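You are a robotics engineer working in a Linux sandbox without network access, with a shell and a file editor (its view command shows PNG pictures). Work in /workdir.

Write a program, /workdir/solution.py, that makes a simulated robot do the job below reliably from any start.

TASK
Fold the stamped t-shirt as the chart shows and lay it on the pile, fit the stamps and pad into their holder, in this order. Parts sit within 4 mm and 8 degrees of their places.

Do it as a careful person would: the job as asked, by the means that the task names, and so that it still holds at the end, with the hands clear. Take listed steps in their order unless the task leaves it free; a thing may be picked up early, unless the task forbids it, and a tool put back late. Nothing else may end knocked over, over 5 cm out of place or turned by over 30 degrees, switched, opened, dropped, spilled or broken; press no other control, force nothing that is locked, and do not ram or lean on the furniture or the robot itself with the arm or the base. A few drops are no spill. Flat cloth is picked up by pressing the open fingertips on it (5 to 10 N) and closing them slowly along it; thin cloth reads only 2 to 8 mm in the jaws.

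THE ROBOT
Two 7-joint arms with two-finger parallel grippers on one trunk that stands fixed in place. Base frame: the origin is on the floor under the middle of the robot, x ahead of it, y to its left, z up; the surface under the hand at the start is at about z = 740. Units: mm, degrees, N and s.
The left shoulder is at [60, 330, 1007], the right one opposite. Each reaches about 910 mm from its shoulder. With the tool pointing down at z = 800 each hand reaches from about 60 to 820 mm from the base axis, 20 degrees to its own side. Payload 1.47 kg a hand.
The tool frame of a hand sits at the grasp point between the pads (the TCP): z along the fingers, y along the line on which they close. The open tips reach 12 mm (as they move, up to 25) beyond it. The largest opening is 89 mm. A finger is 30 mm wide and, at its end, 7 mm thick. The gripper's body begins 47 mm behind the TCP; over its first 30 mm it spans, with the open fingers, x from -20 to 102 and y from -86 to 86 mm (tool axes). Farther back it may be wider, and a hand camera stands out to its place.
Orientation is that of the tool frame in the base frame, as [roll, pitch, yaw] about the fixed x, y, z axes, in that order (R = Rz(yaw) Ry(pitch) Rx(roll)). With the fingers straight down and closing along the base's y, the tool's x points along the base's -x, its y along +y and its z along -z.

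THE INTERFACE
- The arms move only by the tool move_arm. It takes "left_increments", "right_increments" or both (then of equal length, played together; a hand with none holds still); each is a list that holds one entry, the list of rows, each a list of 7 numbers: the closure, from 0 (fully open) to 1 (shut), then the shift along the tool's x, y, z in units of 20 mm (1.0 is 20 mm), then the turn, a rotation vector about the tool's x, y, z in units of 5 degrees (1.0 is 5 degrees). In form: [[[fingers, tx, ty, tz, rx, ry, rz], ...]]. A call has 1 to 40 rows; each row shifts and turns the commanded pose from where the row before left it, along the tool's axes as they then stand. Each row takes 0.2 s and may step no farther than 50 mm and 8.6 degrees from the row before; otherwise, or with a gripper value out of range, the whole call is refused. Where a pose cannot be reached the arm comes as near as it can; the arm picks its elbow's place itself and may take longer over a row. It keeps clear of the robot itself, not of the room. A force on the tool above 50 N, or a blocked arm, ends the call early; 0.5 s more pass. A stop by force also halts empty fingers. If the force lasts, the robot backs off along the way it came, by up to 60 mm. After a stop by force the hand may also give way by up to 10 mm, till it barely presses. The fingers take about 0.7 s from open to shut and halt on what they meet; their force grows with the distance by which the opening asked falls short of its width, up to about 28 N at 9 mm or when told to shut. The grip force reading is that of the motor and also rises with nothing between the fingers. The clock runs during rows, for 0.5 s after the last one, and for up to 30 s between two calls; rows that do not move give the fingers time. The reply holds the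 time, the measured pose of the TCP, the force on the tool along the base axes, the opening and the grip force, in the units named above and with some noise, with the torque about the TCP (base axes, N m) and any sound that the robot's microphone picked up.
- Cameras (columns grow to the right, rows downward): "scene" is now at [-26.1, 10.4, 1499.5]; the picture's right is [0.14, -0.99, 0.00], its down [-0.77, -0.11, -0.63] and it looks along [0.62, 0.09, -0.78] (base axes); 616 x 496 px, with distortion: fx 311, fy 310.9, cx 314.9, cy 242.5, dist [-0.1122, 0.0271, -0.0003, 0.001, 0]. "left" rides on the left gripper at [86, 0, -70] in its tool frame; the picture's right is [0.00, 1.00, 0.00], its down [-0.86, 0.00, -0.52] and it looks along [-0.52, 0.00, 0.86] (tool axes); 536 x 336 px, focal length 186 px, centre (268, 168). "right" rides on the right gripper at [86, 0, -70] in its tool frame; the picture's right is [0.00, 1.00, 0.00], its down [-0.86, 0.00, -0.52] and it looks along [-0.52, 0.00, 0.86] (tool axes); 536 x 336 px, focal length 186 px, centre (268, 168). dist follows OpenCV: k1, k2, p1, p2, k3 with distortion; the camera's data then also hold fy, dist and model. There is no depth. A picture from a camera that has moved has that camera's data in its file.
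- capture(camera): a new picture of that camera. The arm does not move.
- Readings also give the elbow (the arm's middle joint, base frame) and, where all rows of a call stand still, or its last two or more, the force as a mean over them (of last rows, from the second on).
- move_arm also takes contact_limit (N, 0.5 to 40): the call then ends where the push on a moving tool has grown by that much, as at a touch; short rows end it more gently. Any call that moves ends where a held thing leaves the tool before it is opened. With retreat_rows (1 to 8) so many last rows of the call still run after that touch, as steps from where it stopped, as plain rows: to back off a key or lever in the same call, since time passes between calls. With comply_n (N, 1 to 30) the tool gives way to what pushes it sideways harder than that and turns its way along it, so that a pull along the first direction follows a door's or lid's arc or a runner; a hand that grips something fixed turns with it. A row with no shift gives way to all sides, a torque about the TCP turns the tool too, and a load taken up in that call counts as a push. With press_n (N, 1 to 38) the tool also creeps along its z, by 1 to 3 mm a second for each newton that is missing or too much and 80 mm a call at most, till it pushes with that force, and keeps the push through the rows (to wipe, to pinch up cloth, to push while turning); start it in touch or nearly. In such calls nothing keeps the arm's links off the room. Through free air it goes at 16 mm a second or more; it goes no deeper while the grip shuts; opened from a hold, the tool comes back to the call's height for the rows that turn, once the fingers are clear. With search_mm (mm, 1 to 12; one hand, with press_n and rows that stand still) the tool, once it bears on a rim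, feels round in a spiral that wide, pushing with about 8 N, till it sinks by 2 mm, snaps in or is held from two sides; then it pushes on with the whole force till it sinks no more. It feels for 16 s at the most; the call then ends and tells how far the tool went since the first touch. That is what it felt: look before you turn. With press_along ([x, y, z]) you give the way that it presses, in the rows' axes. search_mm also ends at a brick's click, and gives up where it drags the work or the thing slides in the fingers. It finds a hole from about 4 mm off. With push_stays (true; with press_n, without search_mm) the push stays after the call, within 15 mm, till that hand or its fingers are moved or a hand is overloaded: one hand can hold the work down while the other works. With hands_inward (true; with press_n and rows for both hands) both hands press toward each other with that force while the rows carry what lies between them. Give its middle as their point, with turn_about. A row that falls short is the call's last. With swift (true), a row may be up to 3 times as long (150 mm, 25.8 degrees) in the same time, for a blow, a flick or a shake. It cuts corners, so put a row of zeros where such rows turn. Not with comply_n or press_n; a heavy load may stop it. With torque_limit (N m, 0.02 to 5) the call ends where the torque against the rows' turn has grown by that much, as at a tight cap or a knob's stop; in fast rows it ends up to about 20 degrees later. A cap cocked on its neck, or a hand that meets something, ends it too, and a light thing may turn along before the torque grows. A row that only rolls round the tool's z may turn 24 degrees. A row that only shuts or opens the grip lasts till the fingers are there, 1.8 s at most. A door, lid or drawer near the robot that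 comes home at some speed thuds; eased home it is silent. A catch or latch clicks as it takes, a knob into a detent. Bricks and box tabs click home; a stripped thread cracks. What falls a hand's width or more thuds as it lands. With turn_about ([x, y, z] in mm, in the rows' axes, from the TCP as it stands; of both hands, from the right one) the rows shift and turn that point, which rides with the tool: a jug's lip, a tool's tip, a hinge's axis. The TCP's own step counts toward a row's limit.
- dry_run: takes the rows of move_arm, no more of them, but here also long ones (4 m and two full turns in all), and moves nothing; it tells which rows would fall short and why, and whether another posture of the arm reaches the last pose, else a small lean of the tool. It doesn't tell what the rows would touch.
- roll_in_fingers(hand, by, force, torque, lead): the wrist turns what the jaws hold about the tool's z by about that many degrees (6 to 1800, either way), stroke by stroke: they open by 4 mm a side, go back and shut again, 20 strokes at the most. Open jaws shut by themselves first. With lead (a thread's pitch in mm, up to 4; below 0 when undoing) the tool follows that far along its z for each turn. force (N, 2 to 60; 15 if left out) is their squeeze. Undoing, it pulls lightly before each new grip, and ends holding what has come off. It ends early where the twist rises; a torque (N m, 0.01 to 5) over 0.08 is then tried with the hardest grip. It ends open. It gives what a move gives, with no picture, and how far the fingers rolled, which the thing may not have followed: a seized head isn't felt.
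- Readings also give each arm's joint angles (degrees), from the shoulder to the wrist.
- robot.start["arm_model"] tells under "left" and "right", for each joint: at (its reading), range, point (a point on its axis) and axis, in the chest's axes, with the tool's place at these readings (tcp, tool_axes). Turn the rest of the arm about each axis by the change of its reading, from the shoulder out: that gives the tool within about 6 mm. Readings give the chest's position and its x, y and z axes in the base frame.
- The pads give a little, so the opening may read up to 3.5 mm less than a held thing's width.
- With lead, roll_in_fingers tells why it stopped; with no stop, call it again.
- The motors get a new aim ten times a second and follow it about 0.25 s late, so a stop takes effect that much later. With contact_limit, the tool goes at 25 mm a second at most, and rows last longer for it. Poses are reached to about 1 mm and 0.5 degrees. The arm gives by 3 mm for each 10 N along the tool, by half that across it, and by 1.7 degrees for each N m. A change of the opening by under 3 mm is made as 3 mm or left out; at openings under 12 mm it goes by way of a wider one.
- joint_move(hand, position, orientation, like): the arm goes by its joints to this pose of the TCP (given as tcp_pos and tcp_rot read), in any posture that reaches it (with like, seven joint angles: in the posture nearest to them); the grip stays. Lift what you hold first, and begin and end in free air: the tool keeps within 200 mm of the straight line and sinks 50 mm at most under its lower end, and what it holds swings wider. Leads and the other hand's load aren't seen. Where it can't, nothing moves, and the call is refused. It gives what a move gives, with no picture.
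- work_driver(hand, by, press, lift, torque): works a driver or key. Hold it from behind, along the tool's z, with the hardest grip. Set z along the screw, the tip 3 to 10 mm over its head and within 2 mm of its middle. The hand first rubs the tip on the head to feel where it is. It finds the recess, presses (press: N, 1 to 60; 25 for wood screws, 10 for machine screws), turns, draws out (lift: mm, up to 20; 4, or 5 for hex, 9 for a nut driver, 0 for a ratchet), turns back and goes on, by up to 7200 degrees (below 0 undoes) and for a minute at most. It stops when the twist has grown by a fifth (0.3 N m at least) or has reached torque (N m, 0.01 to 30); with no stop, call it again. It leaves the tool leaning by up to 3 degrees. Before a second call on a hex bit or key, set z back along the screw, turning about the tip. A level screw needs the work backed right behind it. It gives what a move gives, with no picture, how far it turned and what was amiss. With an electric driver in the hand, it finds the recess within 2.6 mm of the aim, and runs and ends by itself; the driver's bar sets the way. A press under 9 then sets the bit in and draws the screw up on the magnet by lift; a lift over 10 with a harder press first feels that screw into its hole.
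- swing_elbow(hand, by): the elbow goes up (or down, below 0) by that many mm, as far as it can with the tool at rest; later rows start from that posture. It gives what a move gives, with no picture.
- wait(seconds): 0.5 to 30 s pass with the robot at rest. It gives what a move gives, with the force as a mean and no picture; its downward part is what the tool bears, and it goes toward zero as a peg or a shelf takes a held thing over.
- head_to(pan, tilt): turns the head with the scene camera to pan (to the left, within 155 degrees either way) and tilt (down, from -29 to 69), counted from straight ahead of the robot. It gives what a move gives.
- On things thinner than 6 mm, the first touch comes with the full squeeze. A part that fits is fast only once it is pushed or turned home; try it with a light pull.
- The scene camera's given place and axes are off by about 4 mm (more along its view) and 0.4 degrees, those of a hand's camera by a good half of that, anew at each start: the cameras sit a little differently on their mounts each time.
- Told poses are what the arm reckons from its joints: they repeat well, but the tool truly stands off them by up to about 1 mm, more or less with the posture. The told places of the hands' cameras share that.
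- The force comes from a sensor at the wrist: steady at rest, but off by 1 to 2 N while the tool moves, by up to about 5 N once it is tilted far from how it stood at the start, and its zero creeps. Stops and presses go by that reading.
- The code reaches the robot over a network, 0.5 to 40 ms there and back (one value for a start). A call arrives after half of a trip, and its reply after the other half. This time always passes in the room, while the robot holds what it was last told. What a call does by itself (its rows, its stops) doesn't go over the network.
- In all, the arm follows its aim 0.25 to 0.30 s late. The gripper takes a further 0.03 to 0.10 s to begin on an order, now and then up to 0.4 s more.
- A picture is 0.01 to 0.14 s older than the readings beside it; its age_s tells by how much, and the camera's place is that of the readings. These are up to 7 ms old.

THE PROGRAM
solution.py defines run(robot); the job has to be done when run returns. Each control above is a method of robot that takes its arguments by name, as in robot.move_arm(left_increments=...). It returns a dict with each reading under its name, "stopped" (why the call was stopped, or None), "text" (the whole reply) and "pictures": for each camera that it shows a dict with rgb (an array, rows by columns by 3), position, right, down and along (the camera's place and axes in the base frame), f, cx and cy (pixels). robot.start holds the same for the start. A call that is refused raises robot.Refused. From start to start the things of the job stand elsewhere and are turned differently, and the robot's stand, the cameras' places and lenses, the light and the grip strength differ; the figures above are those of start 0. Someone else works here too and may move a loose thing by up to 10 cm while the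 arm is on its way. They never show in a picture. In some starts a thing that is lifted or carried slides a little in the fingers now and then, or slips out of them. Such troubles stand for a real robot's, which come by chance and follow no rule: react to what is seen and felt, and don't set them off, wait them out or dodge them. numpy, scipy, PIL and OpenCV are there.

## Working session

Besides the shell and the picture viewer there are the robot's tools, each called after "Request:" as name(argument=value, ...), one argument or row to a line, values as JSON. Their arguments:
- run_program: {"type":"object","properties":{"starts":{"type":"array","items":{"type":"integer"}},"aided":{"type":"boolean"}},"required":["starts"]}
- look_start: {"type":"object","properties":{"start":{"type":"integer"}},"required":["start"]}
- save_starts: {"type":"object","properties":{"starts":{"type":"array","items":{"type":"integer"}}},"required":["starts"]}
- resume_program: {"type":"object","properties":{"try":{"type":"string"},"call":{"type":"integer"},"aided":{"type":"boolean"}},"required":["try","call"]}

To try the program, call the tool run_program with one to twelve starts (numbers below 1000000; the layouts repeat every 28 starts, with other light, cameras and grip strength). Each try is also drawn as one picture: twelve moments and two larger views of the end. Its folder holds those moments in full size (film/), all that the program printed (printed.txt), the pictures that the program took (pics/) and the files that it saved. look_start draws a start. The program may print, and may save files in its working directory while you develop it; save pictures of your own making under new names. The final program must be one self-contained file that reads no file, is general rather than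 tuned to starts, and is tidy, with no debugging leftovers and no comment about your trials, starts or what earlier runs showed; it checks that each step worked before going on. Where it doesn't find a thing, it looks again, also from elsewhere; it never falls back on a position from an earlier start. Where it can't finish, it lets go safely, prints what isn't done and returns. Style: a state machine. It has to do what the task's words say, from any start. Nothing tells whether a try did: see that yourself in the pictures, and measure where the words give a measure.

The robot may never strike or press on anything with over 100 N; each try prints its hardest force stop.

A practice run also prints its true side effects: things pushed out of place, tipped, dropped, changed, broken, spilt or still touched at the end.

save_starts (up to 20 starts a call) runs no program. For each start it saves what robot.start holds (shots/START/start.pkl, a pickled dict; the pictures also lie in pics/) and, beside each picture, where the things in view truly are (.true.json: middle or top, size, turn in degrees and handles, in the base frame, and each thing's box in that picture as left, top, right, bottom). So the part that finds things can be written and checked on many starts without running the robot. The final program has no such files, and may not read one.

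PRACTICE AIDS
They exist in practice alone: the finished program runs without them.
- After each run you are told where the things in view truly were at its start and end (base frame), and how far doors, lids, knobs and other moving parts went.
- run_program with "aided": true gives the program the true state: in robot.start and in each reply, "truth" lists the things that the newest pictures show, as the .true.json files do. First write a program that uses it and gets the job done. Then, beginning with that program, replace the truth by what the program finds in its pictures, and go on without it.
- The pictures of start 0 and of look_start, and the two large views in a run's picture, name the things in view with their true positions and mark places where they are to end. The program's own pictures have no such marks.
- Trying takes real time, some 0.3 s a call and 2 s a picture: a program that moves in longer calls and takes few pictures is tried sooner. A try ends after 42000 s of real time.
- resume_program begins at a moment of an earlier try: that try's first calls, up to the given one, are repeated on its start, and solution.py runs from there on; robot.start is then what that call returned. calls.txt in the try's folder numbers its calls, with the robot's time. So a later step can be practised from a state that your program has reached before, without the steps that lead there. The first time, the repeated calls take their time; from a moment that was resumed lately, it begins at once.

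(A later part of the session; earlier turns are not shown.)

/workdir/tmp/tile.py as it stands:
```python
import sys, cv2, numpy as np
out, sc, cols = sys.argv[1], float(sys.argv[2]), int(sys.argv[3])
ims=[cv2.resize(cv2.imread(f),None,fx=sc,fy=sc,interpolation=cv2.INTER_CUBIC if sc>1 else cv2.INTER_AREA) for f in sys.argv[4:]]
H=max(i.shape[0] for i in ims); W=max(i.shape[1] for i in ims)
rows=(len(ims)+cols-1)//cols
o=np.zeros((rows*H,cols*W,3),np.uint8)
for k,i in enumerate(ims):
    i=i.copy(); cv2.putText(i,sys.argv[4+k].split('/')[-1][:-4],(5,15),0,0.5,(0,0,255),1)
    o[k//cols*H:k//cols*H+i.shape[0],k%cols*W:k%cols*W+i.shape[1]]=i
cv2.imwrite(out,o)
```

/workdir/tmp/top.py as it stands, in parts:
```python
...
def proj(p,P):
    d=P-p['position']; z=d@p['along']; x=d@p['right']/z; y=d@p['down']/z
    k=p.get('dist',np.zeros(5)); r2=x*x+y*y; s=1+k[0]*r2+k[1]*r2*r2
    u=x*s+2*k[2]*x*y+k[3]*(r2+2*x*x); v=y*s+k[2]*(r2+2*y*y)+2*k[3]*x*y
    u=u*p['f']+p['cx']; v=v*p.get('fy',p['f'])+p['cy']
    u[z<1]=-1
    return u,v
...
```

Request:
run_program(
  starts=[18,46,74,102],
  aided=true,
)

```text
start 18: the program ran to its end; ended at 24 s after 13 calls; force stops 0; side effects: shirt tee is still touched; picture: runs/007_start18/film.png
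truly, at the start (base frame, mm): stamped t-shirt middle [615.0, -123.0, 766.0], its own corners (two of the hem, then the upper outer ends) [[629.0, -135.0, 741.0], [616.0, -70.0, 741.0], [607.0, -29.0, 745.0], [653.0, -214.0, 741.0]], the middle of its top edge [652.0, -14.0, 741.0], 24% lying open; stamp holder middle [682.0, 264.0, 748.0], turned -105.0 degrees; round fabric stamp middle [364.0, 393.0, 754.0], turned -43.0 degrees; square fabric stamp middle [495.0, 125.0, 754.0], turned 86.0 degrees; hexagon fabric stamp middle [408.0, 104.0, 754.0], turned -127.0 degrees; oblong fabric stamp middle [434.0, 208.0, 754.0], turned 48.0 degrees; fabric ink pad middle [411.0, 295.0, 751.0], turned 36.0 degrees; folding chart middle [864.0, -94.0, 873.0], turned -84.0 degrees
truly, at the end (base frame, mm): stamped t-shirt middle [456.0, -158.0, 781.0], its own corners (two of the hem, then the upper outer ends) [[473.0, -206.0, 741.0], [406.0, 14.0, 742.0], [468.0, 50.0, 746.0], [477.0, -317.0, 872.0]], the middle of its top edge [476.0, -171.0, 741.0], 32% lying open; stamp holder middle [682.0, 264.0, 748.0], turned -105.0 degrees; round fabric stamp middle [364.0, 393.0, 754.0], turned -43.0 degrees; square fabric stamp middle [495.0, 125.0, 754.0], turned 86.0 degrees; hexagon fabric stamp middle [408.0, 104.0, 754.0], turned -127.0 degrees; oblong fabric stamp middle [434.0, 208.0, 754.0], turned 48.0 degrees; fabric ink pad middle [411.0, 295.0, 751.0], turned 36.0 degrees; folded t-shirt middle [527.0, -563.0, 771.0], turned -61.0 degrees; folded t-shirt middle [533.0, -559.0, 750.0], turned -64.0 degrees
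V 0 1798412593.337672
   shirt {'centre': [615.0, -123.0, 766.0], 'own_corners': [[629.0, -135.0, 741.0], [616.0, -70.0, 741.0], [607.0, -29.0, 745.0], [653.0, -214.0, 741.0]], 'neck': [652.0, -14.0, 741.0], 'top_z': 813.0, 'lies_open': 0.24}
stopped: stopped in row 2 (right hand): the force on the tool changed by as much as was asked; the commanded pose now lies on the row's line, as far along as the tool got
touch t 6.7 | l [350.0, 399.6, 1049.9] [-179.8, 0.0, -120.0] F[-0.2, 0.4, 0.1] o88.9 g0.1 | r [660.6, -223.4, 767.4] [179.9, 0.1, 136.6] F[0.4, -0.4, 1.9] o44.7 g0.5
pinch t 9.6 | l [349.9, 399.6, 1049.9] [-179.8, 0.0, -120.0] F[-0.2, 0.4, 0.1] o88.9 g0.1 | r [661.9, -221.7, 768.1] [179.7, -0.3, 136.9] F[0.4, 0.1, 7.3] o7.5 g19.2
None []
lifted t 14.0 | l [350.0, 399.6, 1049.9] [-179.8, 0.0, -120.0] F[-0.3, 0.3, 0.0] o88.9 g0.2 | r [480.2, -117.0, 1372.9] [135.3, 2.8, 118.6] F[0.0, -0.1, -0.1] o7.3 g17.3
   shirt {'centre': [490.0, -87.0, 1149.0], 'own_corners': [[516.0, -153.0, 1105.0], [444.0, -56.0, 943.0], [521.0, -47.0, 936.0], [490.0, -97.0, 1353.0]], 'neck': [523.0, -138.0, 1150.0], 'top_z': 1373.0, 'lies_open': 0.11}
   real 670
shaken t 17.5 | l [350.1, 399.6, 1049.9] [-179.8, 0.0, -120.0] F[-0.2, -0.1, 0.1] o88.9 g0.1 | r [479.8, -117.3, 1374.2] [135.3, 2.6, 118.6] F[-0.1, -0.2, -0.4] o7.3 g17.2
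   shirt {'centre': [480.0, -81.0, 1148.0], 'own_corners': [[516.0, -141.0, 1099.0], [422.0, -44.0, 935.0], [482.0, -17.0, 939.0], [490.0, -97.0, 1354.0]], 'neck': [533.0, -126.0, 1149.0], 'top_z': 1374.0, 'lies_open': 0.11}
   real 773
left t 19.4 | l [350.1, 399.8, 1049.8] [-179.8, 0.0, -120.0] F[-0.1, 0.0, 0.2] o88.9 g0.0 | r [479.3, 60.3, 1279.0] [145.6, -7.3, 122.6] F[0.1, 0.3, -1.0] o7.3 g16.7
   shirt {'centre': [467.0, 108.0, 1055.0], 'own_corners': [[510.0, 57.0, 1004.0], [397.0, 144.0, 846.0], [449.0, 185.0, 850.0], [483.0, 83.0, 1258.0]], 'neck': [526.0, 75.0, 1051.0], 'top_z': 1278.0, 'lies_open': 0.12}
   real 826
rope t 23.8 | l [350.0, 399.6, 1049.9] [-179.8, 0.0, -120.0] F[0.2, 0.1, 0.0] o88.9 g0.2 | r [477.5, -330.1, 901.1] [-179.9, 0.0, 89.8] F[0.2, 0.1, 0.0] o6.8 g16.4
   shirt {'centre': [456.0, -158.0, 781.0], 'own_corners': [[473.0, -206.0, 741.0], [406.0, 14.0, 742.0], [468.0, 50.0, 746.0], [477.0, -317.0, 872.0]], 'neck': [476.0, -171.0, 741.0], 'top_z': 898.0, 'lies_open': 0.32}
   real 954

start 46: the program ran to its end; ended at 44 s after 22 calls; force stops 0; side effects: none; picture: runs/007_start46/film.png
truly, at the start (base frame, mm): stamped t-shirt middle [615.0, -124.0, 766.0], its own corners (two of the hem, then the upper outer ends) [[629.0, -136.0, 741.0], [616.0, -70.0, 741.0], [607.0, -29.0, 745.0], [653.0, -215.0, 741.0]], the middle of its top edge [652.0, -15.0, 741.0], 24% lying open; stamp holder middle [682.0, 264.0, 748.0], turned -105.0 degrees; round fabric stamp middle [365.0, 393.0, 754.0], turned -43.0 degrees; square fabric stamp middle [495.0, 125.0, 754.0], turned 86.0 degrees; hexagon fabric stamp middle [408.0, 104.0, 754.0], turned -127.0 degrees; oblong fabric stamp middle [434.0, 208.0,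 754.0], turned 48.0 degrees; fabric ink pad middle [411.0, 295.0, 751.0], turned 36.0 degrees
truly, at the end (base frame, mm): stamped t-shirt middle [622.0, -209.0, 749.0], its own corners (two of the hem, then the upper outer ends) [[476.0, -397.0, 742.0], [403.0, -95.0, 744.0], [733.0, 29.0, 745.0], [721.0, -367.0, 748.0]], the middle of its top edge [636.0, -193.0, 742.0], 67% lying open; stamp holder middle [682.0, 264.0, 748.0], turned -105.0 degrees; round fabric stamp middle [365.0, 393.0, 754.0], turned -43.0 degrees; square fabric stamp middle [495.0, 125.0, 754.0], turned 86.0 degrees; hexagon fabric stamp middle [408.0, 104.0, 754.0], turned -127.0 degrees; oblong fabric stamp middle [434.0, 208.0, 754.0], turned 48.0 degrees; fabric ink pad middle [411.0, 295.0, 751.0], turned 36.0 degrees; folded t-shirt middle [526.0, -563.0, 771.0], turned -61.0 degrees; folded t-shirt middle [533.0, -559.0, 750.0], turned -64.0 degrees
391.0, -91.0, 742.0], [509.0, -39.0, 743.0], [481.0, -325.0, 992.0]], 'neck': [493.0, -269.0, 781.0], 'top_z': 1023.0, 'lies_open': 0.26}
   real 773
stopped: stopped in row 2 (left hand): the force on the tool changed by as much as was asked; the commanded pose now lies on the row's line, as far along as the tool got
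touch t 23.8 | l [509.4, -38.4, 766.5] [179.9, -0.1, -90.0] F[0.2, 0.0, 1.4] o44.9 g0.2 | r [481.0, -328.9, 1020.6] [179.7, -0.1, 89.8] F[-0.1, -0.1, 0.0] o6.8 g18.9
pinch t 27.1 | l [509.6, -39.8, 766.9] [-179.7, -0.4, -89.8] F[-1.1, -1.0, 6.4] o3.6 g15.8 | r [480.8, -328.9, 1020.7] [179.7, -0.1, 89.8] F[-0.1, 0.1, -0.1] o6.8 g18.8
None []
   shirt {'centre': [464.0, -224.0, 825.0], 'own_corners': [[485.0, -331.0, 744.0], [391.0, -91.0, 742.0], [511.0, -41.0, 745.0], [480.0, -324.0, 992.0]], 'neck': [493.0, -267.0, 782.0], 'top_z': 1023.0, 'lies_open': 0.25}
both t 30.5 | l [402.1, 26.8, 1246.4] [-168.9, -9.3, -91.0] F[0.0, -0.5, -0.7] o3.6 g15.5 | r [400.1, -369.9, 1249.5] [165.2, 2.0, 89.9] F[-0.2, 0.2, -0.4] o6.8 g18.7
   shirt {'centre': [406.0, -208.0, 1114.0], 'own_corners': [[393.0, -379.0, 966.0], [388.0, -97.0, 900.0], [407.0, 22.0, 1225.0], [406.0, -366.0, 1222.0]], 'neck': [427.0, -191.0, 1107.0], 'top_z': 1251.0, 'lies_open': 0.19}
   real 1285
shaken t 33.1 | l [401.8, 27.6, 1247.6] [-168.8, -9.4, -91.0] F[-0.2, -0.3, -0.3] o3.6 g15.3 | r [399.9, -369.9, 1249.6] [165.1, 2.0, 89.9] F[-0.3, 0.1, -0.3] o6.8 g19.0
   shirt {'centre': [407.0, -207.0, 1112.0], 'own_corners': [[390.0, -382.0, 964.0], [406.0, -95.0, 895.0], [407.0, 22.0, 1226.0], [406.0, -366.0, 1222.0]], 'neck': [429.0, -192.0, 1104.0], 'top_z': 1251.0, 'lies_open': 0.18}
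   real 1409
laid t 39.5 | l [718.8, 29.5, 788.2] [-166.7, -6.1, -90.6] F[0.1, -0.1, -0.3] o3.6 g15.7 | r [720.4, -368.7, 789.8] [164.8, 0.9, 89.8] F[0.1, -0.3, 0.2] o6.8 g19.0
   shirt {'centre': [623.0, -208.0, 751.0], 'own_corners': [[476.0, -397.0, 742.0], [403.0, -95.0, 744.0], [725.0, 26.0, 767.0], [727.0, -365.0, 762.0]], 'neck': [636.0, -193.0, 742.0], 'top_z': 791.0, 'lies_open': 0.65}
   real 1700
end t 44.3 | l [349.8, 401.0, 998.6] [-179.9, -0.1, -90.3] F[0.1, -0.5, -0.3] o44.9 g0.1 | r [351.5, -650.4, 1000.0] [-179.7, -0.2, 90.0] F[-0.2, 0.0, 0.0] o44.9 g0.0
   shirt {'centre': [622.0, -209.0, 749.0], 'own_corners': [[476.0, -397.0, 742.0], [403.0, -95.0, 744.0], [733.0, 29.0, 745.0], [721.0, -367.0, 748.0]], 'neck': [636.0, -193.0, 742.0], 'top_z': 781.0, 'lies_open': 0.67}
   real 1762

start 74: the program ran to its end; ended at 24 s after 13 calls; force stops 0; side effects: shirt tee is still touched; picture: runs/007_start74/film.png
truly, at the start (base frame, mm): stamped t-shirt middle [615.0, -124.0, 766.0], its own corners (two of the hem, then the upper outer ends) [[629.0, -136.0, 741.0], [616.0, -70.0, 741.0], [607.0, -29.0, 745.0], [653.0, -215.0, 741.0]], the middle of its top edge [652.0, -15.0, 741.0], 24% lying open; stamp holder middle [682.0, 264.0, 748.0], turned -105.0 degrees; round fabric stamp middle [365.0, 393.0, 754.0], turned -43.0 degrees; square fabric stamp middle [495.0, 125.0, 754.0], turned 86.0 degrees; hexagon fabric stamp middle [408.0, 104.0, 754.0], turned -127.0 degrees; oblong fabric stamp middle [434.0, 208.0, 754.0], turned 48.0 degrees; fabric ink pad middle [411.0, 295.0, 751.0], turned 36.0 degrees
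truly, at the end (base frame, mm): stamped t-shirt middle [459.0, -292.0, 784.0], its own corners (two of the hem, then the upper outer ends) [[496.0, -176.0, 742.0], [462.0, -130.0, 744.0], [444.0, -226.0, 779.0], [515.0, -274.0, 741.0]], the middle of its top edge [469.0, -314.0, 855.0], 22% lying open; stamp holder middle [682.0, 264.0, 748.0], turned -105.0 degrees; round fabric stamp middle [365.0, 393.0, 754.0], turned -43.0 degrees; square fabric stamp middle [495.0, 125.0, 754.0], turned 86.0 degrees; hexagon fabric stamp middle [408.0, 104.0, 754.0], turned -127.0 degrees; oblong fabric stamp middle [434.0, 208.0, 754.0], turned 48.0 degrees; fabric ink pad middle [411.0, 295.0, 751.0], turned 36.0 degrees; folded t-shirt middle [526.0, -563.0, 771.0], turned -61.0 degrees; folded t-shirt middle [533.0, -559.0, 750.0], turned -64.0 degrees
V 2 1798412593.264025
   shirt {'centre': [615.0, -124.0, 766.0], 'own_corners': [[629.0, -136.0, 741.0], [616.0, -70.0, 741.0], [607.0, -29.0, 745.0], [653.0, -215.0, 741.0]], 'neck': [652.0, -15.0, 741.0], 'top_z': 813.0, 'lies_open': 0.24}
stopped: stopped in row 2 (right hand): the force on the tool changed by as much as was asked; the commanded pose now lies on the row's line, as far along as the tool got
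touch t 7.8 | l [349.7, 399.8, 1050.5] [-180.0, 0.1, -120.0] F[-0.1, -0.3, -0.2] o88.8 g0.0 | r [666.9, -39.3, 769.1] [-180.0, 0.0, 46.6] F[0.1, -0.2, 2.0] o45.2 g0.1
pinch t 11.2 | l [349.6, 399.8, 1050.5] [-180.0, 0.1, -120.0] F[0.0, -0.3, -0.2] o88.8 g0.1 | r [666.8, -37.2, 769.9] [-179.9, -0.5, 46.5] F[-1.1, 0.9, 7.6] o7.2 g17.4
None []
lifted t 14.9 | l [349.7, 399.9, 1050.4] [-180.0, 0.1, -120.0] F[-0.1, 0.1, -0.4] o88.8 g0.0 | r [481.7, -118.7, 1376.6] [135.4, 2.8, 118.8] F[1.1, -0.4, -0.6] o6.0 g13.5
   shirt {'centre': [515.0, -137.0, 1215.0], 'own_corners': [[553.0, -165.0, 1026.0], [526.0, -125.0, 1025.0], [476.0, -123.0, 1149.0], [560.0, -102.0, 1188.0]], 'neck': [495.0, -96.0, 1340.0], 'top_z': 1376.0, 'lies_open': 0.11}
   real 654
shaken t 17.8 | l [349.8, 399.9, 1050.4] [-180.0, 0.1, -120.0] F[0.0, -0.1, -0.1] o88.8 g0.1 | r [481.5, -119.0, 1377.3] [135.4, 2.4, 119.0] F[1.3, -1.1, -0.9] o5.2 g28.0
   shirt {'centre': [508.0, -138.0, 1210.0], 'own_corners': [[542.0, -187.0, 1016.0], [501.0, -133.0, 1008.0], [469.0, -114.0, 1145.0], [546.0, -114.0, 1185.0]], 'neck': [494.0, -95.0, 1341.0], 'top_z': 1374.0, 'lies_open': 0.1}
   real 732
left t 19.5 | l [349.8, 399.8, 1050.5] [-180.0, 0.1, -120.0] F[0.3, -0.1, -0.2] o88.8 g0.1 | r [481.6, 59.6, 1280.0] [145.3, -7.1, 122.2] F[0.8, -1.2, -0.4] o5.2 g27.7
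   shirt {'centre': [500.0, 54.0, 1107.0], 'own_corners': [[529.0, 38.0, 908.0], [483.0, 76.0, 909.0], [461.0, 80.0, 1046.0], [537.0, 80.0, 1081.0]], 'neck': [485.0, 86.0, 1243.0], 'top_z': 1274.0, 'lies_open': 0.1}
   real 777
rope t 23.9 | l [349.8, 399.9, 1050.4] [-180.0, 0.1, -120.0] F[0.1, 0.1, -0.4] o88.8 g0.0 | r [477.0, -330.3, 900.2] [-179.6, 0.1, 90.0] F[-0.3, 0.3, -0.2] o4.8 g27.3
   shirt {'centre': [459.0, -292.0, 784.0], 'own_corners': [[496.0, -176.0, 742.0], [462.0, -130.0, 744.0], [444.0, -226.0, 779.0], [515.0, -274.0, 741.0]], 'neck': [469.0, -314.0, 855.0], 'top_z': 897.0, 'lies_open': 0.22}
   real 883

start 102: the program crashed; ended at 12 s after 4 calls; force stops 0; side effects: shirt tee is still touched; picture: runs/007_start102/film.png
truly, at the start (base frame, mm): stamped t-shirt middle [615.0, -123.0, 766.0], its own corners (two of the hem, then the upper outer ends) [[629.0, -135.0, 741.0], [616.0, -70.0, 741.0], [607.0, -29.0, 745.0], [653.0, -214.0, 741.0]], the middle of its top edge [652.0, -14.0, 741.0], 24% lying open; stamp holder middle [682.0, 264.0, 748.0], turned -105.0 degrees; round fabric stamp middle [364.0, 393.0, 754.0], turned -43.0 degrees; square fabric stamp middle [495.0, 125.0, 754.0], turned 86.0 degrees; hexagon fabric stamp middle [408.0, 104.0, 754.0], turned -127.0 degrees; oblong fabric stamp middle [434.0, 208.0, 754.0], turned 48.0 degrees; fabric ink pad middle [411.0, 295.0, 751.0], turned 36.0 degrees
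truly, at the end (base frame, mm): stamped t-shirt middle [615.0, -124.0, 760.0], its own corners (two of the hem, then the upper outer ends) [[631.0, -134.0, 741.0], [616.0, -70.0, 741.0], [606.0, -29.0, 746.0], [653.0, -214.0, 741.0]], the middle of its top edge [651.0, -12.0, 742.0], 24% lying open; stamp holder middle [682.0, 264.0, 748.0], turned -105.0 degrees; round fabric stamp middle [364.0, 393.0, 754.0], turned -43.0 degrees; square fabric stamp middle [495.0, 125.0, 754.0], turned 86.0 degrees; hexagon fabric stamp middle [408.0, 104.0, 754.0], turned -127.0 degrees; oblong fabric stamp middle [434.0, 208.0, 754.0], turned 48.0 degrees; fabric ink pad middle [411.0, 295.0, 751.0], turned 36.0 degrees; folding chart middle [864.0, -94.0, 873.0], turned -84.0 degrees; folded t-shirt middle [533.0, -559.0, 750.0], turned -64.0 degrees
V 3 1798412592.8251238
   shirt {'centre': [615.0, -123.0, 766.0], 'own_corners': [[629.0, -135.0, 741.0], [616.0, -70.0, 741.0], [607.0, -29.0, 745.0], [653.0, -214.0, 741.0]], 'neck': [652.0, -14.0, 741.0], 'top_z': 813.0, 'lies_open': 0.24}
Traceback (most recent call last):
  File "solution.py", line 118, in run
    A.go(right=W('right', [*xy, 800], yaw)); A.go(right=[(None, None, 1.0)] * 3); A.say('top')
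                                             ~~~~^^^^^^^^^^^^^^^^^^^^^^^^^^^^^^^
  File "solution.py", line 66, in go
    return s.play(paths, **kw)
           ~~~~~~^^^^^^^^^^^^^
  File "solution.py", line 40, in play
    s.last = s.r.move_arm(**args, **kw)
             ~~~~~~~~~~~~^^^^^^^^^^^^^^
Refused: the controller broke the call off; the robot may have moved
```

```bash
cd /workdir
cat runs/007_start102/calls.txt; ls runs/007_start46/pics/*.png | xargs -n1 basename | tr '\n' ' '; python3 tmp/tile.py tmp/a.png 1.0 3 $(ls runs/007_start46/pics/*scene.png | grep -v /000_ | sed -n '1p;2p;4,7p') $(ls runs/007_start18/pics/*scene.png | grep -v /000_ | sed -n '2p;4p') $(ls runs/007_start74/pics/*scene.png | grep -v /000_ | sed -n '3p')
```

```text
1 3.0 s move_arm
2 3.0 s capture
3 4.4 s move_arm
000_left.png 000_right.png 000_scene.png 002_right.png 009_scene.png 011_scene.png 012_scene.png 017_left.png 020_scene.png 022_scene.png 025_scene.png 027_scene.png 
```

View /workdir/tmp/a.png

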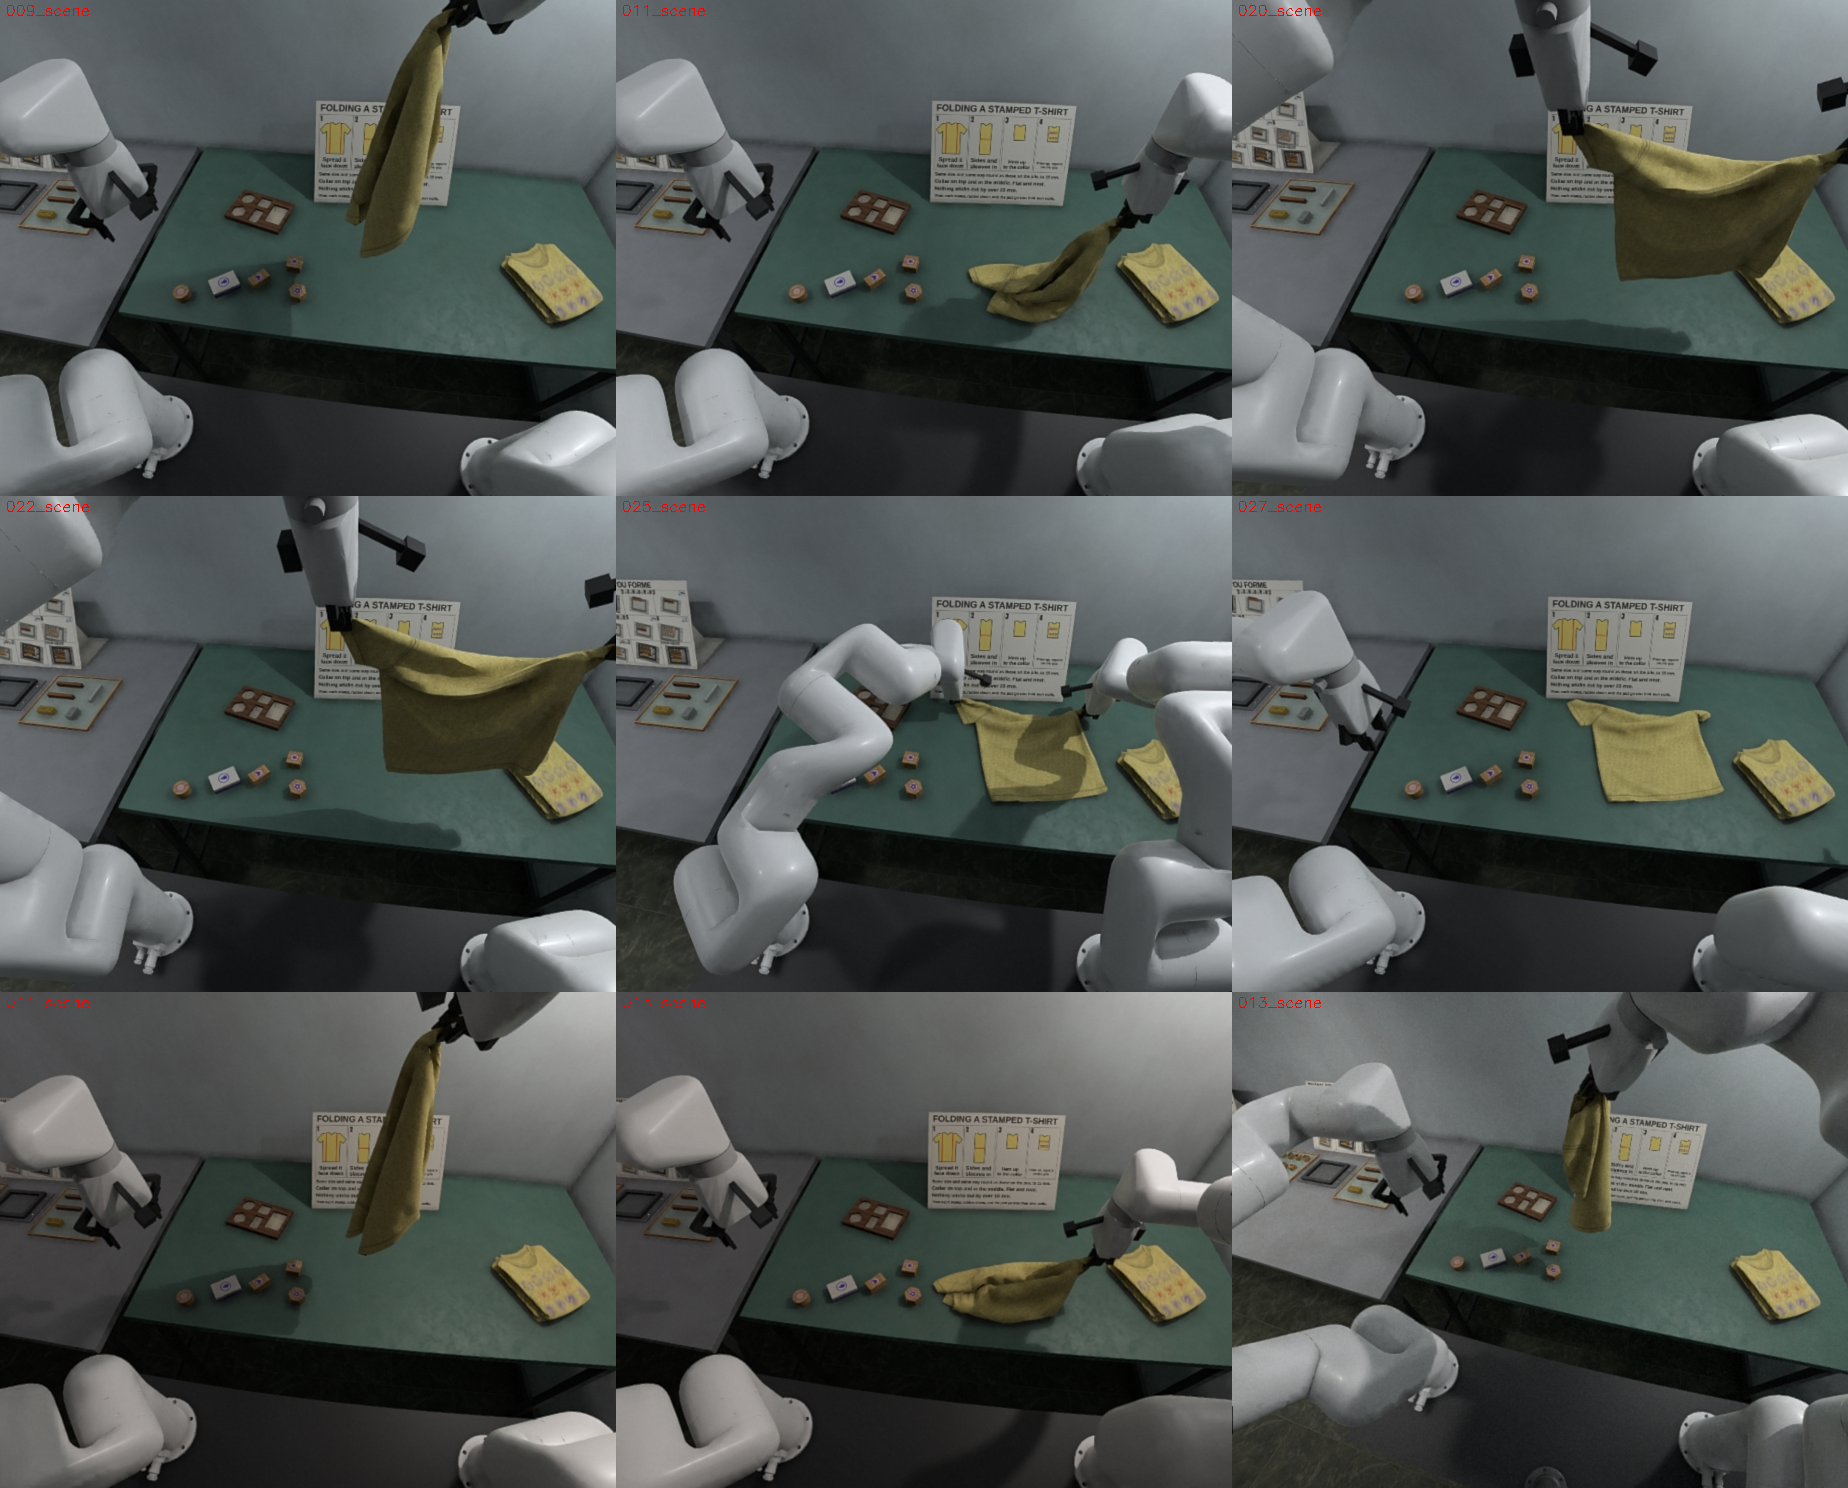

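```bash
cd /workdir && cat > dev/view.py <<'E'
import json, sys, numpy as np, cv2
def load(f):
    p=json.load(open(f[:-4]+'.json'))
    p={k:(np.array(v,float) if isinstance(v,list) else v) for k,v in p.items()}
    p['rgb']=cv2.imread(f)[:,:,::-1].copy(); return p
def proj(p,P):
    d=P-p['position']; z=d@p['along']; x=d@p['right']/z; y=d@p['down']/z
    k=p.get('dist',np.zeros(5)); r2=x*x+y*y; s=1+k[0]*r2+k[1]*r2*r2
    u=x*s+2*k[2]*x*y+k[3]*(r2+2*x*x); v=y*s+k[2]*(r2+2*y*y)+2*k[3]*x*y
    u=u*p['f']+p['cx']; v=v*p.get('fy',p['f'])+p['cy']
    return np.where(z<1,-1,u),v
def top(p,x0,x1,y0,y1,res=1,z=742,grid=True):
    X,Y=np.meshgrid(np.arange(x1,x0,-res),np.arange(y1,y0,-res),indexing='ij')
    u,v=proj(p,np.stack([X,Y,X*0+z],-1).astype(float))
    o=cv2.remap(p['rgb'][:,:,::-1].copy(),u.astype('f'),v.astype('f'),cv2.INTER_CUBIC)
    o=np.clip(o*(230/np.percentile(o,99.5)),0,255).astype(np.uint8)
    if grid:
        for x in range(-(-x0//100)*100,x1,100):
            cv2.putText(o,str(x),(0,int((x1-x)/res)),0,0.35,(0,0,255),1)
            for y in range(-(-y0//100)*100,y1,100):
                cv2.circle(o,(int((y1-y)/res),int((x1-x)/res)),1,(0,0,255),-1)
        for y in range(-(-y0//100)*100,y1,100): cv2.putText(o,str(y),(int((y1-y)/res)-10,o.shape[0]-3),0,0.35,(0,0,255),1)
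    return o
if __name__=='__main__':
    x0,x1,y0,y1=map(int,sys.argv[1].split(',')); res=float(sys.argv[2]); cols=int(sys.argv[3])
    ims=[]
    for f in sys.argv[4:]:
        o=top(load(f),x0,x1,y0,y1,res); cv2.putText(o,f.split('/')[-3]+' '+f.split('/')[-1][:-4],(30,12),0,0.45,(255,255,255),1); ims.append(o)
    while len(ims)%cols: ims.append(ims[0]*0)
    cv2.imwrite('/workdir/tmp/a.png',np.vstack([np.hstack(ims[i:i+cols]) for i in range(0,len(ims),cols)]))
E
python3 dev/view.py 280,820,-700,160 1 2 runs/007_start46/pics/027_scene.png runs/007_start46/pics/012_scene.png runs/007_start18/pics/015_scene.png runs/007_start46/pics/002_right.png
```

```text
(no output)
```

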